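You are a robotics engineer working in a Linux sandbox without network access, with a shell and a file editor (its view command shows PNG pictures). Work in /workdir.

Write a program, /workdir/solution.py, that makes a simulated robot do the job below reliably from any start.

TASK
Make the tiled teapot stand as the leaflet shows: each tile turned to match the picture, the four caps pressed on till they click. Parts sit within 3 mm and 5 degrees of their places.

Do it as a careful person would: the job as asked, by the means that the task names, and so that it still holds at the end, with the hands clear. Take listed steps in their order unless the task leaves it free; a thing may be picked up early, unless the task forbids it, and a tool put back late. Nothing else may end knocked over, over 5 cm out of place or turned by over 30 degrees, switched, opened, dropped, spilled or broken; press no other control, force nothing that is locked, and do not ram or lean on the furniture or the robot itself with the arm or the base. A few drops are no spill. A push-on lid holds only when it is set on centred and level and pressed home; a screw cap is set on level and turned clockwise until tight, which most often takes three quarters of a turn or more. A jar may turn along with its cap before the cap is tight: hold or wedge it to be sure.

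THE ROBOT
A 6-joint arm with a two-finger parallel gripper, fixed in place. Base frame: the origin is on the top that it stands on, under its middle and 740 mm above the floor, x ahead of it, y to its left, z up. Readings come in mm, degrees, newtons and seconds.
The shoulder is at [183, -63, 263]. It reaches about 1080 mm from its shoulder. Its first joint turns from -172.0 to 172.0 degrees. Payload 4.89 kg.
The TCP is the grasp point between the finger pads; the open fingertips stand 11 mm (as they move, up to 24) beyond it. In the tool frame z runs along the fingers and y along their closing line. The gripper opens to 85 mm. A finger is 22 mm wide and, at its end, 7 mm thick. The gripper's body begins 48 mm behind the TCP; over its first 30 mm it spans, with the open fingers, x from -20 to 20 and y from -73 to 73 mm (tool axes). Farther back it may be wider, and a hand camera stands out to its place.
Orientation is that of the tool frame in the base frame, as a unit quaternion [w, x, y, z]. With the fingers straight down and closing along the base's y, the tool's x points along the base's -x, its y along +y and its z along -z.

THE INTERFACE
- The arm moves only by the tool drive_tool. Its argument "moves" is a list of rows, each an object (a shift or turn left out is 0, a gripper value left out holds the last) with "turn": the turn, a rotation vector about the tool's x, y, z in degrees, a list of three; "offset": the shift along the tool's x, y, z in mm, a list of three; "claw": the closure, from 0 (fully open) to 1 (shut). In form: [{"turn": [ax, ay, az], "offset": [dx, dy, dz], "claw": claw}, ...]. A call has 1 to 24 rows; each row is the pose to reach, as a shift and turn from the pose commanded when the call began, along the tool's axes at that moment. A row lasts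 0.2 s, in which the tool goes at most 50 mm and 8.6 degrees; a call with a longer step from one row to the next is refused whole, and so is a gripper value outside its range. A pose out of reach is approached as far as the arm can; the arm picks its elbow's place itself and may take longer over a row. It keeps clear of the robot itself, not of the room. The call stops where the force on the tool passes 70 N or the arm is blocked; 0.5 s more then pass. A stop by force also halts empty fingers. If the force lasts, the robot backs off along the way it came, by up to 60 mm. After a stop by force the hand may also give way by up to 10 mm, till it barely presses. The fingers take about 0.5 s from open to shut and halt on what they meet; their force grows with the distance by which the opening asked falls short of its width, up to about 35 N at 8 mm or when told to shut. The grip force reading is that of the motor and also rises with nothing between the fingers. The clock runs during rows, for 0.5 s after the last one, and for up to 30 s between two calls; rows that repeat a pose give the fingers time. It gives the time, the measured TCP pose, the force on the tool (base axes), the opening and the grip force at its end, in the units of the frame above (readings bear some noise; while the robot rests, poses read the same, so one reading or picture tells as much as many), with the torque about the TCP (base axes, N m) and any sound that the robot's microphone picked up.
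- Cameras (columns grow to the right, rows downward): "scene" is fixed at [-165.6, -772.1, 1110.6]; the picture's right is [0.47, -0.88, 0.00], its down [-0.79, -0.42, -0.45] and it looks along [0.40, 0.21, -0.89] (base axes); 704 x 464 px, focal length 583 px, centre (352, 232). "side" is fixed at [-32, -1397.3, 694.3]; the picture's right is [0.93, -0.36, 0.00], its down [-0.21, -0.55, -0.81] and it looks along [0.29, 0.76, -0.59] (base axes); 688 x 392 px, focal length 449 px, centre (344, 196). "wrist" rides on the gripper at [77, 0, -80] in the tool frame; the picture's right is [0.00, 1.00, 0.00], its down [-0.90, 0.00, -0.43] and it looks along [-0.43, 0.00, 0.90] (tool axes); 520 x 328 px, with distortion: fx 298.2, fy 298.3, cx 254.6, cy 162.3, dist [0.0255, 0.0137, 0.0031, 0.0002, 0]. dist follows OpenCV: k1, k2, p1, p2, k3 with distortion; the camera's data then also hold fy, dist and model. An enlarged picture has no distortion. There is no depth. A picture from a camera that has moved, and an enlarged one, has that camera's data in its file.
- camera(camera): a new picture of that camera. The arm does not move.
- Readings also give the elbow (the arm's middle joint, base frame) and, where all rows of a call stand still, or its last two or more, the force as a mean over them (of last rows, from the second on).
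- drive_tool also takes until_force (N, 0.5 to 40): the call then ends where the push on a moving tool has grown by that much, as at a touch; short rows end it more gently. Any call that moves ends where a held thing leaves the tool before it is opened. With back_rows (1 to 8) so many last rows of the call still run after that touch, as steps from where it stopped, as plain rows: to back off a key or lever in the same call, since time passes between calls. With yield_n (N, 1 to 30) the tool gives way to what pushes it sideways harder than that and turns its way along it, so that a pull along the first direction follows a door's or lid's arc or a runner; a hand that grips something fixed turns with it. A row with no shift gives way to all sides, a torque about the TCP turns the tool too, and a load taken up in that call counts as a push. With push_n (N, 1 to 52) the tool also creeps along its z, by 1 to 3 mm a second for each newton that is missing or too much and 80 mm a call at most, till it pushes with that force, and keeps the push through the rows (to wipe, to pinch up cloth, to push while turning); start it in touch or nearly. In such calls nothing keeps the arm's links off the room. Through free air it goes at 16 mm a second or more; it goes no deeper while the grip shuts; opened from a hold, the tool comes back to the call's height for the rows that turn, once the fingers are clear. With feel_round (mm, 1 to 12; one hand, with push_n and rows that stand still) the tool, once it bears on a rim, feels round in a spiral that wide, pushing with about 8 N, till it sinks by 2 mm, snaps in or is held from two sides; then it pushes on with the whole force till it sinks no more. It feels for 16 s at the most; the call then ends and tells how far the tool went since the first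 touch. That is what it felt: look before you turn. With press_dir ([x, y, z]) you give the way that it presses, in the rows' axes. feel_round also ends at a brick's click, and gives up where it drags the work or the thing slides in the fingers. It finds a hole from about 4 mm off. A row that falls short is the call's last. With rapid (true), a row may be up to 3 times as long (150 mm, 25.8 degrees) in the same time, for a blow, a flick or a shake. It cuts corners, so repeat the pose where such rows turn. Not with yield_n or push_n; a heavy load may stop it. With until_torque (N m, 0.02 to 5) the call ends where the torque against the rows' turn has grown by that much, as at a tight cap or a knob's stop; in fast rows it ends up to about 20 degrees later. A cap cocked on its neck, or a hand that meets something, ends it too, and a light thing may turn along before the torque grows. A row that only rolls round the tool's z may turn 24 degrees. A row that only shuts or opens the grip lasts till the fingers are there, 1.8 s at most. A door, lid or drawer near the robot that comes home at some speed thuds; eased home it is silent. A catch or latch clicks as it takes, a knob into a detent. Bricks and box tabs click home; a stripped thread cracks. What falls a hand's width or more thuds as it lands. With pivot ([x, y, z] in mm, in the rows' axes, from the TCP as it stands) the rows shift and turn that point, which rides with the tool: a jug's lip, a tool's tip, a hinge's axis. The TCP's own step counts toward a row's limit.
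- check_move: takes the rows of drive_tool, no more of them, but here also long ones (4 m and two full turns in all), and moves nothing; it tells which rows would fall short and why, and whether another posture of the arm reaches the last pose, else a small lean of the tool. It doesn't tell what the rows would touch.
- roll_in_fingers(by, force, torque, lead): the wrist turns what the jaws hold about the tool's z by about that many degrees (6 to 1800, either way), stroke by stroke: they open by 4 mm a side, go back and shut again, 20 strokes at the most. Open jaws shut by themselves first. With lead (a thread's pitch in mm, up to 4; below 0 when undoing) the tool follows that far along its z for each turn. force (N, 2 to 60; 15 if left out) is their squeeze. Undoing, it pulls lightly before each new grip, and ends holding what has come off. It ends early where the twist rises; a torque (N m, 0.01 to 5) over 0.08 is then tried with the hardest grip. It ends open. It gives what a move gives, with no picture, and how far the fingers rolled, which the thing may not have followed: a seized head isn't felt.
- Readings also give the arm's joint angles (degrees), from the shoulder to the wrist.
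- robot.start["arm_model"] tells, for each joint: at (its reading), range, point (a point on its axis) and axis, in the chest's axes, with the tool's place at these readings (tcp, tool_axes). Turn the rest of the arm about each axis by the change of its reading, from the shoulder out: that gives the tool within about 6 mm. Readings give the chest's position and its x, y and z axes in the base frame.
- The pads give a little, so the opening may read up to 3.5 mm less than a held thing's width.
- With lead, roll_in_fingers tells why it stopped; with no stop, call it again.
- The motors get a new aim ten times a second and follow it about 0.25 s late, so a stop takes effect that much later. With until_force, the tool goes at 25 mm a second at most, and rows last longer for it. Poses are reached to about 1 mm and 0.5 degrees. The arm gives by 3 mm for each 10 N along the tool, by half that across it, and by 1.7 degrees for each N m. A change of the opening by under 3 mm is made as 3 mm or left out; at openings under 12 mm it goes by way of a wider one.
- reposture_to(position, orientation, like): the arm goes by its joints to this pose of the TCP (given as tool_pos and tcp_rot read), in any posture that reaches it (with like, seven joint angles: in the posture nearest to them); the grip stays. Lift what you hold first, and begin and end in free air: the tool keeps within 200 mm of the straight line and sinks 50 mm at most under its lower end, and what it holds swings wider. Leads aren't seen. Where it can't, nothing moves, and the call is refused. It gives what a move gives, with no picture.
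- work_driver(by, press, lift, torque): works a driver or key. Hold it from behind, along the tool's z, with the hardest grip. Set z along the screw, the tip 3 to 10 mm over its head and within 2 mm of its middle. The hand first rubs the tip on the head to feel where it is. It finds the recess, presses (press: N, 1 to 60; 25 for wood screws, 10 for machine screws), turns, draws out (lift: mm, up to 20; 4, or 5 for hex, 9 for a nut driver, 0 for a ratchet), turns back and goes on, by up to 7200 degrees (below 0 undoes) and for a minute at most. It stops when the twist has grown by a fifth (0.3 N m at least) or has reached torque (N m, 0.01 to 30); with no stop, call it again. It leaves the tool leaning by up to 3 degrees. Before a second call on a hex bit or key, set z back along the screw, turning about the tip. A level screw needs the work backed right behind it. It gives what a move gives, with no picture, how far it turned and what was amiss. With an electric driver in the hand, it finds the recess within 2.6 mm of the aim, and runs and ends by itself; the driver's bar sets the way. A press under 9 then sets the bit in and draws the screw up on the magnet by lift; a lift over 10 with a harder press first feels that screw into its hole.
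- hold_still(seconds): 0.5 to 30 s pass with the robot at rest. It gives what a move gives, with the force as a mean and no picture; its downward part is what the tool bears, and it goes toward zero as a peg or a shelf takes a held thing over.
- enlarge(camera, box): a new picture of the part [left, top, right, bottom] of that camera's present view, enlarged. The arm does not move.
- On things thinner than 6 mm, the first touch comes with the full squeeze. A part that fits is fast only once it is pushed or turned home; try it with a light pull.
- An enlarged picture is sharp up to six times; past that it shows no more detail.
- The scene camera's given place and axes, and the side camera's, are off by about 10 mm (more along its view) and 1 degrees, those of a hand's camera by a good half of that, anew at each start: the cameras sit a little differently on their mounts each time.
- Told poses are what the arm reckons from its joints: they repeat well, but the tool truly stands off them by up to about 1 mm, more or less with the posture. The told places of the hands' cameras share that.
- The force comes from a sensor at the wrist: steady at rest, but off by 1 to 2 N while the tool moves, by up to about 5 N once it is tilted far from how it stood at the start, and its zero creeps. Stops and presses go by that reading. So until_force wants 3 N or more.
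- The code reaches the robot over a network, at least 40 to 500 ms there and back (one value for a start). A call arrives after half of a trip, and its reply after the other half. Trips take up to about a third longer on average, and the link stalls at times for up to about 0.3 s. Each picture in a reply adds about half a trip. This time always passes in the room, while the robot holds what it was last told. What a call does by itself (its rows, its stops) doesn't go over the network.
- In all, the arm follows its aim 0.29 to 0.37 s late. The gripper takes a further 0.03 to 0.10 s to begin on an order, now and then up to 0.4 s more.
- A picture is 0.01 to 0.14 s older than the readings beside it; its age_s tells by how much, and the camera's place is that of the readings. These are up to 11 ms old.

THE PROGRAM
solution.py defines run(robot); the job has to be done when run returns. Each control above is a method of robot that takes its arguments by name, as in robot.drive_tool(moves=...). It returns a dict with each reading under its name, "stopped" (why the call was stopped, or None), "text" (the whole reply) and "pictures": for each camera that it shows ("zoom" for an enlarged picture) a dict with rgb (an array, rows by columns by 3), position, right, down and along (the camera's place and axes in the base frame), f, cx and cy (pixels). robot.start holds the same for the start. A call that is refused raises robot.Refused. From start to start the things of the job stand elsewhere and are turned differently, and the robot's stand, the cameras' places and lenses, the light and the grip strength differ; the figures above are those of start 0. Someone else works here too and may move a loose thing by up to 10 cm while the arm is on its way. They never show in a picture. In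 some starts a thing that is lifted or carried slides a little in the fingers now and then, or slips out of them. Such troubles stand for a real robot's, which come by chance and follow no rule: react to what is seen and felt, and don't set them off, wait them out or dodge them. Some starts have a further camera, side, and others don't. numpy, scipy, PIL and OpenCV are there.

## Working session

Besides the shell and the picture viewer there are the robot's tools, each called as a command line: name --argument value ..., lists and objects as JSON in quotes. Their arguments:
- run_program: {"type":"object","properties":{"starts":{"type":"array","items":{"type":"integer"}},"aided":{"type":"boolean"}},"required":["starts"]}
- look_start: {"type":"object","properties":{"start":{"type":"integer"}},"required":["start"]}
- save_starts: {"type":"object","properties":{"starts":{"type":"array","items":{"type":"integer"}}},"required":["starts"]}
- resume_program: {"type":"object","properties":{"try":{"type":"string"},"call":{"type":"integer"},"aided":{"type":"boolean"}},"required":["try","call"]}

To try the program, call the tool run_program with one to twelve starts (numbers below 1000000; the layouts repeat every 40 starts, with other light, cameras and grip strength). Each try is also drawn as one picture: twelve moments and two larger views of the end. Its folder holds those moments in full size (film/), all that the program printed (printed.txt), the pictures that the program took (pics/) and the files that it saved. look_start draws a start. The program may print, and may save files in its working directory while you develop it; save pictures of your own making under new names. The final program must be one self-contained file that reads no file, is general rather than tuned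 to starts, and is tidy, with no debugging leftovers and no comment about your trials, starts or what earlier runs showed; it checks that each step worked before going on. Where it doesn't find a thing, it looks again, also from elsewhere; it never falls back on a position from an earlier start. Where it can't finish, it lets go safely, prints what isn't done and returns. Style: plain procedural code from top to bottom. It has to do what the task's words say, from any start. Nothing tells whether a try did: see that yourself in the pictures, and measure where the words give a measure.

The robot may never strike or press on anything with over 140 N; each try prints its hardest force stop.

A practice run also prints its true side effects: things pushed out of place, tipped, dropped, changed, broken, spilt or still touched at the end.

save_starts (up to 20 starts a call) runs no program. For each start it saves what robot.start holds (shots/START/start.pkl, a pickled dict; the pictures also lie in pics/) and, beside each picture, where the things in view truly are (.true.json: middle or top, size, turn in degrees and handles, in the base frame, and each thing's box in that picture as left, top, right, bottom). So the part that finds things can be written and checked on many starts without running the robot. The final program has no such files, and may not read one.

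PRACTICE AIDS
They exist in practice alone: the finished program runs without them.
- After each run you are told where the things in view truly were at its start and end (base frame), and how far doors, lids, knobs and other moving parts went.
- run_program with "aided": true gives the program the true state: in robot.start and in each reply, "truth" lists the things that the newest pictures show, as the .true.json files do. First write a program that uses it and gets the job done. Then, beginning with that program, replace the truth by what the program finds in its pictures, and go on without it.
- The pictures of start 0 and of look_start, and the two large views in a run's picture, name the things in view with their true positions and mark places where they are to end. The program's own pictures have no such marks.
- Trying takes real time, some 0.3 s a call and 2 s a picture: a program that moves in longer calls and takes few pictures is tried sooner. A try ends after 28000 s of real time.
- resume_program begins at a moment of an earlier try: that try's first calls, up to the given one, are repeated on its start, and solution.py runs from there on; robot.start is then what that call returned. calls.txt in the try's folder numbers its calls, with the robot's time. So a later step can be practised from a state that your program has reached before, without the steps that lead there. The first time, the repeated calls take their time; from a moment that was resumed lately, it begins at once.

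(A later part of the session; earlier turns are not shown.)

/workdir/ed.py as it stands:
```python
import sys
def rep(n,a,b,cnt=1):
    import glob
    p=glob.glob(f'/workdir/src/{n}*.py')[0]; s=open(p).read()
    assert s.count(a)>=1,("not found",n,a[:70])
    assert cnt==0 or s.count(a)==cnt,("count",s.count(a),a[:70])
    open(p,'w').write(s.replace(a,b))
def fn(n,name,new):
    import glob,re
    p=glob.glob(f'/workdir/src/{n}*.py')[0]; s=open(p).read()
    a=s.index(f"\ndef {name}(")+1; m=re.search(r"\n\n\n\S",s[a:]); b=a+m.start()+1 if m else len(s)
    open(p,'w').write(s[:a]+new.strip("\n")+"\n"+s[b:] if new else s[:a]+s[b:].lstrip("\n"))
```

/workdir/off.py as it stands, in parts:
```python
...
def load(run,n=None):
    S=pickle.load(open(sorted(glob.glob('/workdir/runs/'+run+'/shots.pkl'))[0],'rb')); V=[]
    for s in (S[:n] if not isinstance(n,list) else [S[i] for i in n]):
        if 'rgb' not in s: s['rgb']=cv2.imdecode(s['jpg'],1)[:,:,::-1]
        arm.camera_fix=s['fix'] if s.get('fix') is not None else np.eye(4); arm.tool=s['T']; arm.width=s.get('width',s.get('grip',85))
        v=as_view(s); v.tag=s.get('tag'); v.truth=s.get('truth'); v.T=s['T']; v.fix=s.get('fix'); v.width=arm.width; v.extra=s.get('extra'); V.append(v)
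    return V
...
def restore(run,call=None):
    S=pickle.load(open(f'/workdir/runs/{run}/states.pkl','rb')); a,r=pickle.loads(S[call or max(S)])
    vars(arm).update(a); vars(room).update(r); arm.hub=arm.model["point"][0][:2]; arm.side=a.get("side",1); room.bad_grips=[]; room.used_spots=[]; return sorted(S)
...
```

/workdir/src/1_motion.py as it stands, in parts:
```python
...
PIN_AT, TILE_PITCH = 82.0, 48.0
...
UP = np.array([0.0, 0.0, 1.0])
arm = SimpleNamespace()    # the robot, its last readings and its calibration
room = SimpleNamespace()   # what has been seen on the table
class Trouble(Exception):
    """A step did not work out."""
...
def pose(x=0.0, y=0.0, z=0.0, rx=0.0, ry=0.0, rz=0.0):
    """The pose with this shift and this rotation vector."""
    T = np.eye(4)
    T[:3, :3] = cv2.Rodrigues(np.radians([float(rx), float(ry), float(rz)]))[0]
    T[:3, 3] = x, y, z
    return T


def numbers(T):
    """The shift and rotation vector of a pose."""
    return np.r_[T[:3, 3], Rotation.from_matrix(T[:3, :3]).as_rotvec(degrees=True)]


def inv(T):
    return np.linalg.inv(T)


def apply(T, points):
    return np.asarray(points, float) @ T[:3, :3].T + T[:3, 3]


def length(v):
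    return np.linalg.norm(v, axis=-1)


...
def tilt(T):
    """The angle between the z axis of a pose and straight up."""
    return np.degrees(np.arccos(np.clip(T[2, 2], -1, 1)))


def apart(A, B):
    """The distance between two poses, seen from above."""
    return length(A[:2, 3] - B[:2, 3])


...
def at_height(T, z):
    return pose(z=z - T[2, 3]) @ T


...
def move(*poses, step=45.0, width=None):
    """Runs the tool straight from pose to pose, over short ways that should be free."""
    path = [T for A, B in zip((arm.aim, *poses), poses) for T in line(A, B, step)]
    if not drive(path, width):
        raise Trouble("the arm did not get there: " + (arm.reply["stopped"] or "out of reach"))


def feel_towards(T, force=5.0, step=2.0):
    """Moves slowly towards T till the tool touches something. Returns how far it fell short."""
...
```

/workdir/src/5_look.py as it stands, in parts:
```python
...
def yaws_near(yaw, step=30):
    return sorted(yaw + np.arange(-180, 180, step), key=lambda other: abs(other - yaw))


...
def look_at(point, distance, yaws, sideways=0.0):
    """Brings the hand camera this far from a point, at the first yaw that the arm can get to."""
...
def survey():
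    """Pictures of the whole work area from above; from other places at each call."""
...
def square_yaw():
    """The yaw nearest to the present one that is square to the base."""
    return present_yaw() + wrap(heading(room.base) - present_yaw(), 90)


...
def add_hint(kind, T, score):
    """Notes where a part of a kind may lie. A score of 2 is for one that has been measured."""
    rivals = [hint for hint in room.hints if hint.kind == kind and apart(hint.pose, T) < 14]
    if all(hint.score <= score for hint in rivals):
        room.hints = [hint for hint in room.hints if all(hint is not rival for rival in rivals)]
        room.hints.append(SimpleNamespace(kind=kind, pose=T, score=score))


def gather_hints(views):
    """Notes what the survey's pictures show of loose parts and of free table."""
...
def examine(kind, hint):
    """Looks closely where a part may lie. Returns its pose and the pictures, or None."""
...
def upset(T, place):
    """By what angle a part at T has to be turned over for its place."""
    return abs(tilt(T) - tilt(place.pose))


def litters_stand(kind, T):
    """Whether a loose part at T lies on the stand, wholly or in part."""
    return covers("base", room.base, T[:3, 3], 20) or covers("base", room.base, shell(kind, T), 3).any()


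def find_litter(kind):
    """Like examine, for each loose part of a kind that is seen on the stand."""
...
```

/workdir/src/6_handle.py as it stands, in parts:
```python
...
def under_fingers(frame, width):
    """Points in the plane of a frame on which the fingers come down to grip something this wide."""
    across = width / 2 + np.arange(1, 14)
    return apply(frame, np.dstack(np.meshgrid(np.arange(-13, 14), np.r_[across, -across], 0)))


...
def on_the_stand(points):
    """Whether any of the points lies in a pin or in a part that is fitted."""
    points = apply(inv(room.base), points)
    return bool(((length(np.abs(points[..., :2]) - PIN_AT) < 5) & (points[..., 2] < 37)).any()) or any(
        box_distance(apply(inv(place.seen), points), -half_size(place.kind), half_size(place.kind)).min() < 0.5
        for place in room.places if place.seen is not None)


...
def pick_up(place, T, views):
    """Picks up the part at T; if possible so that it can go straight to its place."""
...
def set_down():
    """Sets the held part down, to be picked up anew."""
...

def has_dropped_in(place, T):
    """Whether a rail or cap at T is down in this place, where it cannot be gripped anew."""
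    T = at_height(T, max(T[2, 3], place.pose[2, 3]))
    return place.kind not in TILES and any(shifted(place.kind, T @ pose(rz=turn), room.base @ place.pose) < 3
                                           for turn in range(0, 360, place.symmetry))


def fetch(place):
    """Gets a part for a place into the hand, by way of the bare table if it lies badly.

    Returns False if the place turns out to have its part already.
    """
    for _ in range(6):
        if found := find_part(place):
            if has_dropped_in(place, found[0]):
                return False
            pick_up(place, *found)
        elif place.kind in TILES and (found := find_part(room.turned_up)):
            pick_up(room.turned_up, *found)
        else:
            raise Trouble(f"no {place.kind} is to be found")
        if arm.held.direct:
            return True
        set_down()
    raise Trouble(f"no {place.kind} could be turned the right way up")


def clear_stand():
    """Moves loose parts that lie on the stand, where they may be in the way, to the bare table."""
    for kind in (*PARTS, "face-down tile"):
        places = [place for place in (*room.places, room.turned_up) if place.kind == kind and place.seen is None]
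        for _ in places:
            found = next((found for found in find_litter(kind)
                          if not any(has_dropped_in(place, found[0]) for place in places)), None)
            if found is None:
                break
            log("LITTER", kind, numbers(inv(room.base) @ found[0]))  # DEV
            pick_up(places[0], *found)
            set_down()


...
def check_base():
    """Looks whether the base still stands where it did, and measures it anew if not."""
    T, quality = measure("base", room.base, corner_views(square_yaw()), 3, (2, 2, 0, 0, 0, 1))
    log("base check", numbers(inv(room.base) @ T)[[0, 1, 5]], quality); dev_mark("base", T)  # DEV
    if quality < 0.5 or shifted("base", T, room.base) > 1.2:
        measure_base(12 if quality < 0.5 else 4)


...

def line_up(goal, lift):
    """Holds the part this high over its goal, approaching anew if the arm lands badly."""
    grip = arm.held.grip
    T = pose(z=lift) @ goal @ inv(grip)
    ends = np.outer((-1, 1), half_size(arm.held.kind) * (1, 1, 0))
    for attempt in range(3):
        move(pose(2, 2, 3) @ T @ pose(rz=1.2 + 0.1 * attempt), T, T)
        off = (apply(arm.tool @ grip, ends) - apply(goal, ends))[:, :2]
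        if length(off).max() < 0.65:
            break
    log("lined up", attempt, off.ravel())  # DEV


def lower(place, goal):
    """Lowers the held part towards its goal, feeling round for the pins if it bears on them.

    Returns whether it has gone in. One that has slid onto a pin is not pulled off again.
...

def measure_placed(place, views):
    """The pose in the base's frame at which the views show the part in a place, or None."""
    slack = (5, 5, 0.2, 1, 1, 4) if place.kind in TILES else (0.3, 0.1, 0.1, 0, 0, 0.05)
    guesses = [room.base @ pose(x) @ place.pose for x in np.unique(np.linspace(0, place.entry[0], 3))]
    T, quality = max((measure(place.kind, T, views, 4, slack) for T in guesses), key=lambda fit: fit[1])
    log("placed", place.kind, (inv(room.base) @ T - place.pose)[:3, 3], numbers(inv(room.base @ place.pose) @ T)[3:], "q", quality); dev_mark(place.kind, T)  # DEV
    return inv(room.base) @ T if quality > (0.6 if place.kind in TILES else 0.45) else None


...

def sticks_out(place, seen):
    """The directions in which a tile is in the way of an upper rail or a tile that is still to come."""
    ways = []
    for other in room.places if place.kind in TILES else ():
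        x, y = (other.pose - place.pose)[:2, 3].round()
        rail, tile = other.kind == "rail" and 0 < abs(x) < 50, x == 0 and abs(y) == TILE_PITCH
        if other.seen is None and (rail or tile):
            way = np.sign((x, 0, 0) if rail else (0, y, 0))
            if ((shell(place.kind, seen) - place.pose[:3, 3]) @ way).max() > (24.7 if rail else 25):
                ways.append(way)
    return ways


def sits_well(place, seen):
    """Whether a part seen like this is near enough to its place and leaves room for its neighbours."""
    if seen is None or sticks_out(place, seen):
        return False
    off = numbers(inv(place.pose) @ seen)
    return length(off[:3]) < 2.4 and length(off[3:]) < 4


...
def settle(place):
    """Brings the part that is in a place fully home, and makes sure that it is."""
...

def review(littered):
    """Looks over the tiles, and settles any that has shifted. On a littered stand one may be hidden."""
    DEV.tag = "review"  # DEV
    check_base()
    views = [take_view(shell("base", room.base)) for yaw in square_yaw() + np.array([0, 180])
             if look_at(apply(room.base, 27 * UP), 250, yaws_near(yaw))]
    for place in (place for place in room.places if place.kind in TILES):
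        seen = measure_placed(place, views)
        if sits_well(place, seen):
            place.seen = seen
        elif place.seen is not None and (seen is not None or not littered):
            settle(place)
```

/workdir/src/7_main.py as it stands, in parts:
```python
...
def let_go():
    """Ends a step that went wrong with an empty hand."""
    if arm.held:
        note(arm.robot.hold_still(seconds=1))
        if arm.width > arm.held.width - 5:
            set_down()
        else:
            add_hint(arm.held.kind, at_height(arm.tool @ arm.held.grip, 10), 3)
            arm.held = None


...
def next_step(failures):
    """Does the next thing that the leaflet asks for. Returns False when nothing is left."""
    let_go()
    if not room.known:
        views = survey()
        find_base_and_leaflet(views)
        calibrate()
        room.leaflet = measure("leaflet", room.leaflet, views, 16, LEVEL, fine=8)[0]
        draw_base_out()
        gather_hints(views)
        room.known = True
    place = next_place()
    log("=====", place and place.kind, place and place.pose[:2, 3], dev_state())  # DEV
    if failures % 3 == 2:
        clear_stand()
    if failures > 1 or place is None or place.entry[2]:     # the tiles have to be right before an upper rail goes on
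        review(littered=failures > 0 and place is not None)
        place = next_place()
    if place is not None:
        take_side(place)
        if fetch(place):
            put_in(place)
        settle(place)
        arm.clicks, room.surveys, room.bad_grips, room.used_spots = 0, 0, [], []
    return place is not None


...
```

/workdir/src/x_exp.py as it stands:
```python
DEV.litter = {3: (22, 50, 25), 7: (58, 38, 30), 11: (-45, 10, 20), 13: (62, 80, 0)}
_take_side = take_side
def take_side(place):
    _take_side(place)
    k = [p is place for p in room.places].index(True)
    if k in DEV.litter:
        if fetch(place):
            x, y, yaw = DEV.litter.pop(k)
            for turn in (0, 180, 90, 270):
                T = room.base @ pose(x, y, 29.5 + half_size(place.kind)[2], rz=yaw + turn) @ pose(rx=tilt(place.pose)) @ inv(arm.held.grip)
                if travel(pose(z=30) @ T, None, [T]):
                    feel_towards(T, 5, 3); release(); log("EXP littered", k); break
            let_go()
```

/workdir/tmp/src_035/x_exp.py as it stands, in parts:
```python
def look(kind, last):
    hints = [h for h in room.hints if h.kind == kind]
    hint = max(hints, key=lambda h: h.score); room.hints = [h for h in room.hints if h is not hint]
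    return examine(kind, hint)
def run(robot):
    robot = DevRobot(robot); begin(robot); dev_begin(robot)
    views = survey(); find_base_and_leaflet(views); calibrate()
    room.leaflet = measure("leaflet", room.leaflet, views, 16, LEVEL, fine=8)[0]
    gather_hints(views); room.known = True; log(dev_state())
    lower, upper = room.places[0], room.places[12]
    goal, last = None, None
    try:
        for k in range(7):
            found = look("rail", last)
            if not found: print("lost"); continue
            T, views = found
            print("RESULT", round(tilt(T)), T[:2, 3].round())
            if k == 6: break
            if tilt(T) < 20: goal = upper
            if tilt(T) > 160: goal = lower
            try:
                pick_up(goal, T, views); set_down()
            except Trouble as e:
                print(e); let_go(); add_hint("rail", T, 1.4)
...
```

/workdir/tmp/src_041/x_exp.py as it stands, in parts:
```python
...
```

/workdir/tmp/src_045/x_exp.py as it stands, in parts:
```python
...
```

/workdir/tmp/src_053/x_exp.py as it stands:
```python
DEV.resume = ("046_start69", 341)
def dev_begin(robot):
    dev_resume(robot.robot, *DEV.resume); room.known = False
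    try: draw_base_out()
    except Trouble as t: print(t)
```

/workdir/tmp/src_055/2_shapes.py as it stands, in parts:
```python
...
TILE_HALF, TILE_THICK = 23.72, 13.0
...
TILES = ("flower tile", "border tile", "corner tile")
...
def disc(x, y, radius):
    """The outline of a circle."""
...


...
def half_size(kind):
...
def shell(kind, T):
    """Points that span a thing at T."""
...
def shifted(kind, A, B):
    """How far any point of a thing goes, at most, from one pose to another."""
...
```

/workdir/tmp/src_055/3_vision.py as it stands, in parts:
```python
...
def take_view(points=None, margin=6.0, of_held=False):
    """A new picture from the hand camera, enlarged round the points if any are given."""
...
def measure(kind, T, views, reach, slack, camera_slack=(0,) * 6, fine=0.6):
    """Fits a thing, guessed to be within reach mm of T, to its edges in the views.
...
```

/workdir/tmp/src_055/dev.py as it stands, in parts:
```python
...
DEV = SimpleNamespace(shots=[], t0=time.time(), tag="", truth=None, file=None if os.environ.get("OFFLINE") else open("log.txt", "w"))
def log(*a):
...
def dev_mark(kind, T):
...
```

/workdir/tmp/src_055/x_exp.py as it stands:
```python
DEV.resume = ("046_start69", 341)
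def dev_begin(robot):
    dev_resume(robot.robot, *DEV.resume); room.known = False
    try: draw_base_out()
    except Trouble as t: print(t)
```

```bash
cd /workdir; ./lg 058_start269 1720 3470 130 | grep -v -e placed -e bore -e "lined up" -e held | awk 'NR%3==0' | head -70; sed -n '/^def measure(/,/^def /p' src/3_vision.py
```

```text
[1735|305] examine cap [214.34 50.41 9. ] 0.0 [(0.66, 6), (0.64, 171), (0.54, 75), (0.5, 103), (0.4, 84)]
[1769|312] -> [295.92 98.93 27.11] yaw 72.72 tilt 87.16 q 0.33 
[1801|317] examine cap [322.34 188.41 9. ] 0.0 [(0.66, 173), (0.65, 11), (0.55, 108), (0.55, 97), (0.54, 107)]
[1839|325] examine corner tile [283.88 117.61 10. ] 3.0 [(0.59, 78), (0.59, 74), (0.58, 106), (0.53, 60), (0.52, 62)]
[1859|330] -> [219.97 190.79 0.55] yaw 4.26 tilt 59.92 q 0.18 
[1872|334] examine corner tile [ 368.19 -353.36 8. ] 1.5 [(0.9, 3), (0.62, 42)]
[1878|337] pregrasp [ 0.09 -0.12 -0.07 -0.09 0.07 0.03] 1.0
[1896|339] lowered [-0.09 0.32 12.79 0.02 -0.15 -0.18] F [ 1.1 -0.3 -0.9] [0.05, 0.15, 0.03]
[1921|342] ===== corner tile [-48. 48.] call 1398
[1926|345] plan cost 179.47 yaw -70.84 lean 0.0 stance [0. 0. 0.] True room 108.48
[1944|347] base check [ 0.06 -0.22 0.11] 0.87
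[1967|350] ===== corner tile [-48. -48.] call 1434
[1973|353] plan cost 179.63 yaw -138.77 lean 0.0 stance [0. 0. 0.] True room 92.43
[2002|355] base check [-0.44 0.28 0.4 ] 0.9
[2045|362] ===== corner tile [ 48. -48.] call 1486
[2080|369] -> [-114.77 470.85 13.5 ] yaw 0.0 tilt 0.0 q 0.0 
[2090|373] -> [-33.88 281.89 15.43] yaw 158.25 tilt 74.15 q 0.26 
[2097|376] examine corner tile [ 94.63 515.16 20. ] 0.64 []
[2127|380] examine corner tile [-19.37 361.16 20. ] 0.62 [(0.61, 94)]
[2154|385] -> [ 33.16 207.77 23.03] yaw 154.28 tilt 75.48 q 0.23 
[2164|388] examine corner tile [231.65 384.21 20. ] 0.61 []
[2197|392] !! out of reach, approached as far as the arm can: row 23 (row 23: the arm would meet the robot's body; short by 8.0 mm
[2291|408] examine corner tile [232.81 206.27 20. ] 0.8 [(0.8, 4)]
[2301|413] -> [219.09 211.55 12.06] yaw -3.8 tilt 6.08 q 0.06 
[2310|416] examine corner tile [ 46.87 186.77 20. ] 0.61 []
[2320|420] -> [301.13 8.78 21.39] yaw -161.01 tilt 2.48 q 0.48 
[2337|424] examine corner tile [296.81 8.27 20. ] 0.6 [(0.59, 10), (0.58, 140), (0.53, 126)]
[2346|428] REPOSTURE refused
[2354|430] REPOSTURE refused
[2364|434] -> [385.24 113.37 19.87] yaw 1.06 tilt 0.0 q 0.45 
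[2372|438] examine corner tile [412.68 72.2 20. ] 0.53 [(0.58, 63), (0.57, 142), (0.52, 10), (0.51, 41)]
[2381|443] -> [417.62 76.12 16.8 ] yaw 94.31 tilt 10.75 q 0.17 
[2392|447] examine corner tile [256.81 150.27 20. ] 0.52 [(0.55, 127), (0.5, 35)]
[2401|452] -> [282.18 175.12 13.25] yaw 100.75 tilt 20.66 q 0.25 
[2507|469] -> [220.49 205.67 14.3 ] yaw 13.46 tilt 16.23 q 0.12 
[2538|473] examine corner tile [234.12 204.23 20. ] 0.8 [(0.8, 6)]
[2548|477] examine corner tile [369.04 100.88 20. ] 0.66 [(0.8, 170), (0.57, 23), (0.53, 52)]
[2557|482] -> [-67.7 433.86 13.5 ] yaw 0.0 tilt 0.0 q 0.0 
[2564|485] examine corner tile [ 52.3 185.86 20. ] 0.61 []
[2574|489] -> [295.22 12.08 21.74] yaw -165.58 tilt 5.13 q 0.49 
[2592|493] examine corner tile [299.42 7.5 20. ] 0.61 [(0.59, 2)]
[2614|498] -> [-143.7 421.86 13.5 ] yaw 0.0 tilt 0.0 q 0.0 
[2634|502] examine corner tile [255.42 147.5 20. ] 0.53 [(0.8, 63), (0.6, 157), (0.59, 128), (0.56, 131), (0.54, 20)]
[2655|507] -> [229.42 209.5 13.5 ] yaw 0.0 tilt 0.0 q 0.0 
[2664|511] examine corner tile [411.04 70.88 20. ] 0.52 [(0.53, 48)]
[2672|516] -> [301.61 9.43 19.58] yaw -161.18 tilt 2.46 q 0.44 
[2691|520] examine corner tile [278.12 32.23 20. ] 0.52 [(0.6, 31)]
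[2730|525] -> [238.3 205.86 13.5 ] yaw 0.0 tilt 0.0 q 0.0 
[2741|529] examine face-down tile [227.08 210.7 20. ] 0.99 [(0.97, 4)]
[2760|536] -> [233.66 208.68 10.87] yaw 60.78 tilt 10.02 q 0.85 
[2771|537] gripped 47.9 of 47.44 force [ 0.9 -0.7 -1.9] [-0.18 -0.26 -0.27 0.17 -0.22 -0.04]
[2792|541] examine corner tile [ 380.41 -370. 8. ] 1.5 []
[2809|545] examine corner tile [ 380.41 -370. 8. ] 1.5 []
[2938|561] examine corner tile [-162.17 496.14 20. ] 0.62 [(0.65, 33), (0.64, 64)]
[2956|566] -> [ 48.08 197.56 19.36] yaw 157.46 tilt 74.11 q 0.36 
[2968|569] examine corner tile [-100.17 562.14 20. ] 0.61 [(0.76, 96), (0.71, 107)]
[2978|574] -> [301.61 8.92 20.38] yaw -161.68 tilt 2.1 q 0.48 
[2995|578] examine corner tile [299.49 7.38 20. ] 0.6 [(0.6, 4), (0.56, 139), (0.53, 123)]
[3005|583] -> [-51.23 291.88 25.98] yaw 150.42 tilt 75.19 q 0.21 
[3015|587] examine corner tile [416.99 78.68 20. ] 0.52 [(0.56, 45)]
[3024|592] -> [235.63 115.7 18.09] yaw 86.24 tilt 52.18 q 0.23 
[3036|596] examine corner tile [239.9 124.93 20. ] 0.52 [(0.6, 108)]
[3132|613] -> [384.06 116.8 27.45] yaw -0.2 tilt 28.74 q 0.44 
[3142|616] examine corner tile [ 36.91 198.75 20. ] 0.61 []
[3152|620] -> [299.57 8.87 22.94] yaw -163.58 tilt 2.05 q 0.46 
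[3169|624] examine corner tile [298.17 8.47 20. ] 0.6 [(0.6, 6), (0.57, 139), (0.55, 98), (0.53, 123)]
[3177|629] -> [385.29 113.46 19.79] yaw 0.78 tilt 3.08 q 0.45 
[3188|633] examine corner tile [276.04 29.03 20. ] 0.57 [(0.59, 36), (0.54, 140)]
[3214|638] -> [302.15 8.59 21.08] yaw -160.64 tilt 2.58 q 0.46 
[3231|642] examine corner tile [268.17 164.47 20. ] 0.51 [(0.6, 142), (0.57, 123), (0.53, 153)]
def measure(kind, T, views, reach, slack, camera_slack=(0,) * 6, fine=0.6):
    """Fits a thing, guessed to be within reach mm of T, to its edges in the views.

    slack is how far each shift and turn of T may be off. Returns the pose and the
    share of the thing's edges that are seen where they should be. With camera_slack
    it also corrects the camera's place on the hand.
    """
    if kind == "cap":
        views = [without_glare(view) for view in views]
    if kind == "rail":
        views = [without_yellow(view) for view in views]
    change = np.zeros(12)
    slack = np.r_[slack, camera_slack]
    free = np.flatnonzero(slack)
    for stage in np.geomspace(reach, fine, 3 + int(1.5 * np.log2(reach / fine))):
        guess = T @ pose(*change[:6])
        edge_sets = [find_edges(edges, guess, view, stage) for view in views
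                     if len(edges := visible_edges(kind, guess, view))]
        scale = np.concatenate([[]] + [e.scale for e in edge_sets])
        if len(scale) < 15:
            return T, 0.0
        blur = np.hypot(stage / 4, 0.3 / scale)
        misses = edge_misses(edge_sets, T, change)
        J = np.transpose([(edge_misses(edge_sets, T, change + 0.01 * way) - misses) / 0.01
                          for way in np.eye(12)[free]])
        for _ in range(6):
            weighted = J.T * 40 * len(views) / len(misses) / (blur ** 2 + misses ** 2)
            change[free] -= np.linalg.solve(weighted @ J + np.diag(slack[free] ** -2.0),
                                            weighted @ misses + change[free] / slack[free] ** 2)
            misses = edge_misses(edge_sets, T, change)
        arm.camera_fix = arm.camera_fix @ pose(*change[6:])
        change[6:] = 0
    expected = sum(max(e.seen, 0.25 * e.total) for e in edge_sets)
    DEV.last = edge_sets, misses  # DEV
    return T @ pose(*change[:6]), np.sum(np.abs(misses) < np.hypot(fine / 2, 0.7 / scale)) / expected
```

```bash
cd /workdir; cp -r src tmp/src_058; python - <<'E'
from ed import *
fn(6,'has_dropped_in','''
def has_dropped_in(place, T):
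    """Whether a part at T is down in this place, where it cannot be gripped anew."""
    tile = place.kind.endswith("tile")
    if tile and not (abs(T[2, 3] - place.pose[2, 3]) < 3 and tilt(T) < 3
                     and all(on_the_stand(under_fingers(T @ pose(rz=turn), 2 * TILE_HALF)) for turn in (0, 90))):
        return False
    T = at_height(T, max(T[2, 3], place.pose[2, 3]))
    return any(shifted(place.kind, T @ pose(rz=turn), room.base @ place.pose) < (12 if tile else 3)
               for turn in range(0, 360, place.symmetry))
''')
fn(6,'clear_stand','''
def clear_stand(kinds):
    """Moves loose parts of these kinds that lie on the stand, where they may be in the way, to the bare table."""
    for kind in kinds:
        places = [place for place in (*room.places, room.turned_up) if place.kind == kind and place.seen is None]
        for _ in places:
            found = next((found for found in find_litter(kind)
                          if not any(has_dropped_in(place, found[0]) for place in places)), None)
            if found is None:
                break
            log("LITTER", kind, numbers(inv(room.base) @ found[0]))  # DEV
            pick_up(places[0], *found)
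            set_down()
''')
fn(6,'line_up','''
def line_up(goal, lift):
    """Holds the part this high over its goal, approaching anew if the arm lands badly."""
    grip = arm.held.grip
    T = pose(z=lift) @ goal @ inv(grip)
    if feel_towards(T, 10, 5) > 1:
        move(pose(z=15) @ arm.aim)
        raise Trouble(f"something lies where the {arm.held.kind} has to go")
    ends = np.outer((-1, 1), half_size(arm.held.kind) * (1, 1, 0))
    for attempt in range(3):
        move(pose(2, 2, 3) @ T @ pose(rz=1.2 + 0.1 * attempt), T, T)
        off = (apply(arm.tool @ grip, ends) - apply(goal, ends))[:, :2]
        if length(off).max() < 0.65:
            break
    log("lined up", attempt, off.ravel())  # DEV
''')
fn(6,'measure_placed','''
def measure_placed(place, views, astray=0):
    """The pose in the base's frame at which the views show the part in a place, or that far astray of it; or None."""
    slack = (5, 5, 0.2, 1, 1, 4) if place.kind in TILES else (0.3, 0.1, 0.1, 0, 0, 0.05)
    shifts = disc(0, 0, astray)[::6] if astray else np.unique(np.linspace(0, place.entry[:2], 3), axis=0)
    guesses = [room.base @ pose(*shift) @ place.pose for shift in shifts]
    T, quality = max((measure(place.kind, T, views, 4, slack) for T in guesses), key=lambda fit: fit[1])
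    log("placed", place.kind, (inv(room.base) @ T - place.pose)[:3, 3], numbers(inv(room.base @ place.pose) @ T)[3:], "q", quality); dev_mark(place.kind, T)  # DEV
    if quality > (0.6 if place.kind in TILES else 0.45):
        return inv(room.base) @ T
    return measure_placed(place, views, astray + 6) if place.kind in TILES and astray < 12 else None
''')
fn(6,'sticks_out','''
def sticks_out(place, seen):
    """The directions in which a tile is in the way of an upper rail or a tile that is still to come."""
    ways = []
    for other in room.places if place.kind in TILES else ():
        x, y = (other.pose - place.pose)[:2, 3].round()
        rail, tile = other.kind == "rail" and 0 < abs(x) < 50 and other.entry[2], abs(x) + abs(y) == TILE_PITCH
        if other.seen is None and (rail or tile):
            way = np.sign((x, 0, 0) if x else (0, y, 0))
            if ((shell(place.kind, seen) - place.pose[:3, 3]) @ way).max() > (24.7 if rail else 26 if x else 25):
                ways.append(way)
    return ways
''')
fn(6,'review','''
def review(littered):
    """Looks over the tiles, and settles any that have shifted, the outermost first.

    On a littered stand, a tile may be hidden.
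    """
    DEV.tag = "review"  # DEV
    check_base()
    views = [take_view(shell("base", room.base)) for yaw in square_yaw() + np.array([0, 180])
             if look_at(apply(room.base, 27 * UP), 250, yaws_near(yaw))]
    astray = []
    for place in (place for place in room.places if place.kind in TILES):
        seen = measure_placed(place, views)
        if seen is not None:
            place.seen = seen
        if place.seen is not None and not sits_well(place, seen) and (seen is not None or not littered):
            astray.append(place)
    for place in sorted(astray, key=lambda place: not sticks_out(place, place.seen)):
        settle(place)
''')
rep(7,'''    if failures % 3 == 2:
        clear_stand()
''','''    if failures % 3 == 2 and place is not None:
        clear_stand(dict.fromkeys((place.kind, "rail", "face-down tile")))
''')
E
grep -n "def disc" -A5 src/2_shapes.py; git -C /workdir status 2>/dev/null | head -2
```

```text
19:def disc(x, y, radius):
20-    """The outline of a circle."""
21-    angle = np.radians(np.arange(0, 360, 5))
22-    return np.c_[x + radius * np.cos(angle), y + radius * np.sin(angle)]
23-
24-
```

```bash
cd /workdir; python - <<'E'
from ed import *
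rep(6,' and 0 < abs(x) < 50 and other.entry[2],',' and 0 < abs(x) < 50,')
E
./lg 058_start269 2735 2815 170; ./lg 058_start269 3235 3480 170 | grep -v bore
```

```text
[2735|528] -> [395.03 76.9 22.13] yaw -60.18 tilt 14.84 q 0.17 
[2741|529] examine face-down tile [227.08 210.7 20. ] 0.99 [(0.97, 4)]
[2750|532] -> [233.65 208.83 10.86] yaw 60.79 tilt 9.7 q 0.85 
[2752|533] examine face-down tile [233.65 208.83 10.86] 2.0 [(0.87, 2), (0.61, 72)]
[2760|536] -> [233.66 208.68 10.87] yaw 60.78 tilt 10.02 q 0.85 
[2760|536] plan cost 302.32 yaw 151.67 lean 29.61 stance [ 0. 20. 0.] False room 68.99
[2766|537] pregrasp [ 0.15 0.3 0.88 -0.07 -0.08 -0.01] 0.88
[2771|537] gripped 47.9 of 47.44 force [ 0.9 -0.7 -1.9] [-0.18 -0.26 -0.27 0.17 -0.22 -0.04]
[2774|538] held [ 0.86 -6.33 0.34] [0.42 0.46 0.58] at [ 0.92 0.46 21.44] q 0.78 w 47.9 
[2782|540] free spot [ 380.34 -369.59 0. ] 0.06 0.06 0.08
[2787|540] set down 0.07 [ 380.41 -370. 9.37] 6.24
[2792|541] examine corner tile [ 380.41 -370. 8. ] 1.5 []
[2797|542] examine corner tile [ 380.41 -370. 8. ] 1.5 [(0.8, 4)]
[2799|544] -> [ 376.41 -372. 13.5 ] yaw 0.0 tilt 0.0 q 0.0 
[2809|545] examine corner tile [ 380.41 -370. 8. ] 1.5 []
[2813|546] examine corner tile [427.42 27.5 20. ] 0.5 [(0.58, 110), (0.57, 131)]
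[3237|645] examine corner tile [428.17 92.47 20. ] 0.51 [(0.59, 60)]
[3239|647] -> [377.43 119.46 19.23] yaw 6.42 tilt 8.69 q 0.49 
[3242|648] examine corner tile [236.17 122.47 20. ] 0.5 [(0.78, 117), (0.6, 137), (0.67, 107), (0.52, 102), (0.5, 52)]
[3255|650] -> [156.17 208.47 13.5 ] yaw 0.0 tilt 0.0 q 0.0 
[3264|651] examine corner tile [236.17 122.47 20. ] 0.5 [(0.58, 154), (0.51, 4)]
[3269|653] -> [236.2 116.27 18.24] yaw 86.64 tilt 47.23 q 0.23 
[3272|654] examine corner tile [236.17 122.47 20. ] 0.5 [(0.59, 108)]
[3275|656] -> [283.69 24.16 17.78] yaw 178.39 tilt 14.11 q 0.43 
[3278|657] examine corner tile [449.65 52.06 20. ] 0.5 [(0.53, 100)]
[3280|659] -> [374.11 123.02 19.54] yaw 13.18 tilt 2.31 q 0.43 
[3283|660] examine corner tile [392.17 80.47 20. ] 0.5 [(0.57, 35), (0.53, 26)]
[3285|662] -> [400.99 84.54 45.27] yaw 99.77 tilt 26.13 q 0.18 
[3290|663] examine face-down tile [ 378.39 -367.01 20. ] 1.0 [(0.98, 3)]
[3304|666] -> [ 380.27 -370.41 5.99] yaw 61.74 tilt 0.0 q 0.93 
[3307|667] examine face-down tile [ 380.27 -370.41 5.99] 2.0 [(0.98, 4)]
[3321|670] -> [ 380.24 -370.42 5.87] yaw 61.7 tilt 0.0 q 0.92 
[3321|670] plan cost 175.01 yaw -118.3 lean 50.0 stance [ 0. -47. 0.] False room 209.27
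[3334|671] pregrasp [-0.07 0.15 0.69 0.09 0.19 0.02] 0.99
[3339|671] gripped 47.9 of 47.44 force [ 0.1 -0.3 2.9] [ 0.23 0.97 -0.04 0.09 -0.06 0. ]
[3342|672] held [0.9 3.33 0.81] [ 0.13 0.25 -0.06] at [-3.19 0.25 23.89] q 0.93 w 47.9 
[3353|674] free spot [-13.66 516.41 0. ] 0.07 0.08 0.11
[3360|674] set down 0.47 [-14.25 516.39 24.55] 93.44
[3365|675] examine corner tile [-14.25 516.39 8. ] 1.5 [(0.91, 41), (0.66, 38)]
[3367|677] -> [-38.59 485.73 5.83] yaw -127.91 tilt 0.0 q 1.0 
[3367|677] plan cost 176.98 yaw -127.91 lean 0.0 stance [0. 0. 0.] True room 285.47
[3371|678] pregrasp [ 0.81 0.17 1.02 0.13 0.11 -0.16] 1.0
[3375|678] gripped 47.9 of 47.44 force [1.1 0.2 1.4] [ 0.68 0.41 -0.29 0. 0. -0.01]
[3383|679] base check [-0.3 0.28 0.11] 0.86
[3388|680] held [-0.13 1.88 -0.01] [-0.57 0.12 4. ] at [-1.24 0.12 21.25] q 1.0 w 47.9 
[3389|680] lined up 0 [-0.62 0.12 -0.62 0.09]
[3391|680] lowered [-0.77 -0.58 13.1 -0.12 0. -0.02] F [ 1. -0.5 1.6] [0.08, 0.07, 0.03]
[3394|681] held [ 0.01 -0.06 0.01] [-0.09 0.02 0.08] at [-1.33 0.13 21.33] q 1.0 w 47.9 
[3398|681] lined up 2 [-1.44 0.21 -1.41 -0.07]
[3400|681] lowered [-0.96 -0.92 12.82 -0.26 0.13 -0.24] F [ 1.4 -0.7 1.5] [0.12, 0.12, 0.03]
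[3403|682] held [-0.01 -0.06 -0.01] [-0.02 0.01 0.01] at [-1.35 0.14 21.34] q 1.0 w 47.9 
[3407|682] lined up 2 [-1.09 -0.04 -1.11 0.11]
[3409|682] lowered [-1.11 -0.61 12.8 -0.04 -0.09 0.13] F [ 1.5 -0.4 1.8] [0.08, 0.19, 0.03]
[3435|687] held [-0.49 2.3 0.03] [0.26 0. 4.56] at [-1.09 0.14 25.9 ] q 1.0 w 47.9 
[3439|687] lined up 2 [-1.44 0.78 -1.42 0.62]
[3441|687] lowered [-1.32 -0.15 12.53 -0.13 -0.06 -0.13] F [ 1.1 -0.4 0.7] [0.07, 0.09, 0.04]
[3444|688] held [-0.09 -1.04 0.04] [-0.16 -0.02 -0.1 ] at [-1.25 0.13 25.8 ] q 1.0 w 47.9 
[3449|688] lined up 2 [-1.49 -0.09 -1.49 -0.12]
[3450|688] lowered [-0.99 -0.07 13.7 0.15 0.25 -0.02] F [0.8 0.2 2.2] [0.02, 0.11, 0.03]
[3453|689] held [-3.11 -8.76 -7.93] [ 3.52 -2.7 -3.35] at [ 2.27 -2.57 22.46] q 0.17 w 33.7 
[3453|689] held [-8.73 -9.34 -5.4 ] [ 0.14 -4.32 1. ] at [-1.11 -4.19 26.81] q 0.22 w 33.7 
[3453|689] held [-12.02 8.03 -17.24] [ 2.05 -3.37 5.84] at [ 0.79 -3.25 31.64] q 0.24 w 33.7 
[3457|690] held [-6.76 1.3 -4.89] [-3.33 1.57 8.21] at [-4.58 1.7 34.01] q 0.19 w 33.7 
[3457|690] held [-2.48 -2.61 -3.49] [-2.1 0.55 6.05] at [-3.35 0.68 31.86] q 0.18 w 33.7 
[3457|690] held [-17.7 -12.09 -11.77] [ 9.21 2.59 -0.97] at [ 7.96 2.71 24.83] q 0.28 w 33.7 
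[3466|691] held [-3.52 1.51 8. ] [-0.71 1.5 0.91] at [-1.96 1.63 26.72] q 0.17 w 33.7 
[3466|691] held [-3.66 -3.81 9.85] [ 2.03 1.32 -2.3 ] at [ 0.77 1.45 23.5 ] q 0.16 w 33.7 
[3466|691] held [-1.05 -5.46 11.55] [-0.01 1.39 -0.05] at [-1.26 1.51 25.76] q 0.15 w 33.7 
[3466|691] TROUBLE the corner tile has slid in the fingers
[3468|691] ===== corner tile [ 48. -48.] call 2625
[3471|692] examine corner tile [410.54 90.31 10. ] 3.0 [(0.63, 8), (0.53, 58)]
[3473|694] -> [416.19 98.52 28.22] yaw -38.79 tilt 16.7 q 1.0 
[3473|694] plan cost 201.73 yaw -38.26 lean 16.7 stance [0. 0. 0.] True room 102.26
```

```bash
cd /workdir; python - <<'E'
from ed import *
fn(5,'find_part','''
def follow_hints(place, choosy):
    """Like examine, for any part for a place; if possible one that litters the stand or lies the right way up."""
    def suits(T, angle=50):
        return upset(T, place) < angle or litters_stand(place.kind, T)

    def promise(hint):
        return hint.score if hint.score < 2 or suits(hint.pose) else 0.78 - upset(hint.pose, place) / 1e4

    for _ in range(14):
        hints = [hint for hint in room.hints if hint.kind == place.kind]
        if place.kind == "rail" and choosy:
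            hints = [hint for hint in hints if hint.score != 2 or suits(hint.pose, 130)]
        if not hints:
            break
        hint = max(hints, key=promise)
        room.hints = [other for other in room.hints if other is not hint]
        found = examine(place.kind, hint)
        if found:
            add_hint(place.kind, found[0], 2)
            if suits(found[0]) or (hint.score == 2 and apart(found[0], hint.pose) < 14):
                return found
    return None


def find_part(place):
    """Finds a part for a place, or a tile on its face that may be one, looking round anew if need be.

    Returns where the part has to go, its pose and the pictures.
    """
    for search in range(3):
        if search:
            gather_hints(survey())
        for goal in (place, room.turned_up) if place.kind in TILES else (place,):
            if found := follow_hints(goal, choosy=search < 2):
                return goal, *found
    raise Trouble(f"no {place.kind} is to be found")
''')
fn(6,'fetch','''
def fetch(place):
    """Gets a part for a place into the hand, by way of the bare table if it lies badly.

    Returns False if the place turns out to have its part already.
    """
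    for _ in range(6):
        goal, T, views = find_part(place)
        if has_dropped_in(goal, T):
            return False
        pick_up(goal, T, views)
        if arm.held.direct:
            return True
        set_down()
    raise Trouble(f"no {place.kind} could be turned the right way up")
''')
rep(7,'''            add_hint(arm.held.kind, at_height(arm.tool @ arm.held.grip, 10), 3)
            arm.held = None''','''            fallen = at_height(arm.tool @ arm.held.grip, 10)
            add_hint(arm.held.kind, fallen, 3)
            if arm.held.kind in TILES:
                add_hint("face-down tile", fallen, 1)
            arm.held = None''')
E
./build.sh dev src/x_exp.py; python lint.py; awk 'length>120' src/[0-9]*.py | grep -v "# DEV"
```

```text
2027 solution.py
no doc log
no doc dev_note
no doc dev_shot
no doc dev_truth
no doc dev_state
shadows dev_resume run
no doc dev_resume
no doc begin
no doc take_side
[]
['arm.adrift', 'arm.aim', 'arm.angles', 'arm.camera_fix', 'arm.camera_mount', 'arm.chest', 'arm.clicks', 'arm.force', 'arm.held', 'arm.hub', 'arm.lens', 'arm.model', 'arm.pictures', 'arm.reply', 'arm.robot', 'arm.side', 'arm.tool', 'arm.width', 'room.bad_grips', 'room.base', 'room.hints', 'room.known', 'room.leaflet', 'room.middle', 'room.places', 'room.plan', 'room.surveys', 'room.turned_up', 'room.used_spots']
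['    if "short by" in text: log("check:", path[-1][:3, 3], text[text.index("("):][:90])  # DEV', '    arm.force = np.array(reply["ft_force"], float)  # DEV', '    dev_note(reply)  # DEV', '    log("anchor", numbers(inv(T) @ arm.tool))  # DEV', '        log("REPOSTURE refused")  # DEV', '            log("SWUNG", side, point, arm.angles)  # DEV', "# Weights on log(red, green, blue) by which a material's edge makes a step of at least 1.", '    dev_shot(reply)  # DEV', '    DEV.last = edge_sets, misses  # DEV', '    DEV.tag = "survey"  # DEV', '        log(kind, [round(float(s), 2) for s, _ in fits], numbers(T) if merit else None)  # DEV', '    DEV.tag = "base"  # DEV', '        log("calibrated", numbers(room.base), quality, numbers(arm.camera_fix), len(views))  # DEV', '    log("   bore", rim, face, bore_facing(T, view))  # DEV', '    log("   lies", [(round(tilt(T)), round(float(q), 2), round(evidence((T, q)))) for T, q in sorted(fits, key=evidence)[::-1][:7]])  # DEV', '    DEV.tag = "examine " + kind  # DEV', '        log("examine", kind, hint.pose[:3, 3], round(float(hint.score), 2), [(round(float(s), 2), round(apart(T, hint.pose))) for s, T in found][:5])  # DEV', '            log("   ->", T[:3, 3], "yaw", heading(T), "tilt", tilt(T), "q", quality, dev_truth(kind, T)); dev_mark(kind, T); DEV.shots[-1]["rough"] = rough, len(views)  # DEV', '    DEV.tag = "litter"  # DEV', '    DEV.tag = "free"  # DEV', '    log("free spot", middle, table_greenness(), np.nanmin(green), np.nanmedian(green))  # DEV', '                log("plan cost", cost, "yaw", yaw_and_lean(grasp)[0], "lean", 180 - tilt(grasp), "stance", numbers(stance)[3:], direct, "room", hand_room(grasp, width + 9))  # DEV', '    DEV.tag = "held"  # DEV', '        log("held", numbers(inv(arm.tool) @ T @ inv(expected)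 @ arm.tool)[3:], (inv(arm.tool) @ T)[:3, 3] - held.grip[:3, 3], "at", (inv(arm.tool) @ T)[:3, 3], "q", quality, "w", arm.width, dev_truth(held.kind, T)); dev_mark(held.kind, T)  # DEV', '    DEV.tag = "pregrasp"  # DEV', '    log("pregrasp", numbers(inv(T) @ now), quality); dev_mark(kind, now)  # DEV', '    log("gripped", arm.width, "of", width, "force", arm.force, numbers(inv(grasp) @ arm.tool))  # DEV', '    log("set down", arm.tool[2, 3] - T[2, 3], numbers(arm.tool @ held.grip)[:3], tilt(arm.tool @ held.grip))  # DEV', '            log("LITTER", kind, numbers(inv(room.base) @ found[0]))  # DEV', '    log("base check", numbers(inv(room.base) @ T)[[0, 1, 5]], quality); dev_mark("base", T)  # DEV', '    log("lined up", attempt, off.ravel())  # DEV', '    log("lowered", numbers(inv(goal) @ arm.tool @ arm.held.grip), "F", arm.force, arm.reply["wrist_torque"])  # DEV', '            log("felt round", numbers(inv(goal) @ arm.tool @ arm.held.grip), "F", arm.force, arm.reply["wrist_torque"])  # DEV', '                log("pushed out", arm.force)  # DEV', '    log("placed", place.kind, (inv(room.base) @ T - place.pose)[:3, 3], numbers(inv(room.base @ place.pose) @ T)[3:], "q", quality); dev_mark(place.kind, T)  # DEV', '    DEV.tag = "placed"  # DEV', '    log("pushed", distance, arm.force, (inv(room.base) @ arm.tool)[:3, 3])  # DEV', '        log("rail top", tip_height(), heights[-1], arm.force)  # DEV', '            log("rubbed", tip_height(), arm.force)  # DEV', '        log("cap top", tip_height(), arm.force)  # DEV', '            log("pressed", force, tip_height(), arm.force)  # DEV', '    DEV.tag = "review"  # DEV', '    log("=====", place and place.kind, place and place.pose[:2, 3], dev_state())  # DEV', '    robot = DevRobot(robot)  # DEV', '    dev_begin(robot)  # DEV',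 '            log("TROUBLE", trouble)  # DEV', '        finally:  # DEV', '            dev_save()  # DEV', 'DEV = SimpleNamespace(shots=[], t0=time.time(), tag="", truth=None, file=None if os.environ.get("OFFLINE") else open("log.txt", "w"))', 'def log(*a):', '    print("[%4.0f|%3d]" % (getattr(arm, "reply", {}).get("time_s", 0), len(DEV.shots)), *[round(float(x), 2) if isinstance(x, (float, np.floating)) else x for x in a], file=DEV.file, flush=True)', 'def dev_note(reply):', '    if extra: log("   !!", " | ".join(extra)[:300])', 'def dev_shot(reply):', '    p.update(T=arm.tool, aim=arm.aim, width=arm.width, tag=DEV.tag, truth=reply.get("truth"), fix=getattr(arm, "camera_fix", None), gains=getattr(room, "gains", None)); DEV.shots.append(p)', 'def dev_save():', '    pickle.dump(DEV.shots, open("shots.pkl", "wb"))', 'def dev_truth(kind, T):', '    tr = [t for t in (DEV.shots[-1].get("truth") or []) if kind in t["name"]] if DEV.shots else []', '    return "| truth off %s yaw %s tilt %s" % (np.round(T[:3, 3] - t["centre"], 1), t.get("yaw"), t.get("tilt"))', 'def dev_mark(kind, T):', '    if DEV.shots: DEV.shots[-1]["extra"] = (kind, T)', 'def dev_state():', '    DEV.states[arm.robot.calls] = pickle.dumps((a, r)); pickle.dump(DEV.states, open("states.pkl", "wb"))', 'DEV.states = {}', 'def dev_resume(robot, run, call):', 'DEV.resume = None', 'def dev_begin(robot):', '    if DEV.resume: dev_resume(robot.robot, *DEV.resume)', '    if DEV.resume:', 'DEV.litter = {3: (22, 50, 25), 7: (58, 38, 30), 11: (-45, 10, 20), 13: (62, 80, 0)}', '    if k in DEV.litter:', '            x, y, yaw = DEV.litter.pop(k)', '                    feel_towards(T, 5, 3); release(); log("EXP littered", k); break']
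```

```bash
cd /workdir; python - <<'E'
from ed import *
rep(5,'''    for _ in range(14):
        hints = [hint for hint in room.hints if hint.kind == place.kind]
        if place.kind == "rail" and choosy:
            hints = [hint for hint in hints if hint.score != 2 or suits(hint.pose, 130)]
''','''    def last_resort(hint):
        if place.kind == "face-down tile":
            return hint.score < 0.9
        return place.kind == "rail" and hint.score == 2 and not suits(hint.pose, 130)

    for _ in range(14):
        hints = [hint for hint in room.hints if hint.kind == place.kind and not (choosy and last_resort(hint))]
''')
E
cat > /tmp/t.py <<'E'
import sys; sys.path.insert(0,'/workdir')
from off import *
import off
for run,call,ids in (('058_start269',2698,[707,708]),('058_start269',1087,[260,261])):
    restore(run,call)
    V=load(run,ids); print([v.tag for v in V])
    t=time.time()
    off.log=lambda *a:None
    for p in room.places:
        if p.kind in TILES:
            s=measure_placed(p,V)
            print(p.kind,p.pose[:2,3],p.seen is not None, None if s is None else ((s-p.pose)[:3,3], numbers(inv(p.pose)@s)[3:], sticks_out(p,s), sits_well(p,s)))
    print(time.time()-t)
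E
python /tmp/t.py
```

```text
['base', 'base']
flower tile [0. 0.] True (array([-0.47, -0.13, -0.09]), array([-0.01, -0.01,  0.47]), [], np.True_)
border tile [ 0. 48.] True (array([0.51, 0.64, 0.01]), array([ 0.  , -0.16, -0.07]), [], np.True_)
border tile [ -0. -48.] True (array([-0.62, -0.46, -0.08]), array([-0.02, -0.12,  0.14]), [], np.True_)
border tile [48.  0.] True (array([-0.31, -8.07, -0.1 ]), array([0.05, 0.01, 0.43]), [array([ 0., -1.,  0.])], False)
border tile [-48.   0.] True (array([-0.59,  0.64, -0.08]), array([-0.01, -0.03,  0.3 ]), [], np.True_)
corner tile [48. 48.] True (array([ 0.55,  1.73, -0.02]), array([ 0.43, -0.22,  0.03]), [], np.True_)
corner tile [-48.  48.] True (array([ 0.55,  1.46, -0.01]), array([-0.24,  0.44, -0.01]), [], np.True_)
corner tile [-48. -48.] True (array([-0.72,  0.31, -0.06]), array([ 0.44, -0.36,  0.13]), [], np.True_)
corner tile [ 48. -48.] False None
1.8739938735961914
['base', 'base']
flower tile [0. 0.] True (array([-2.35, -0.11, -0.13]), array([-0.01,  0.04,  0.98]), [], np.True_)
border tile [ 0. 48.] True (array([-5.84,  1.19, -0.02]), array([ 0.02, -0.13, -0.68]), [array([-1.,  0.,  0.])], False)
border tile [ -0. -48.] True (array([-1.47, -0.37, -0.14]), array([-0.01, -0.04,  1.13]), [], np.True_)
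border tile [48.  0.] True (array([-1.96, -7.79, -0.14]), array([ 0.11, -0.14,  0.84]), [array([ 0., -1.,  0.])], False)
border tile [-48.   0.] True (array([-2.43,  0.3 , -0.09]), array([-0.01, -0.08,  0.95]), [array([-1.,  0.,  0.])], False)
corner tile [48. 48.] False None
corner tile [-48.  48.] False None
corner tile [-48. -48.] False None
corner tile [ 48. -48.] False None
3.894260883331299
```

```bash
cd /workdir; ./build.sh dev src/x_exp.py
```

```text
2030 solution.py
```

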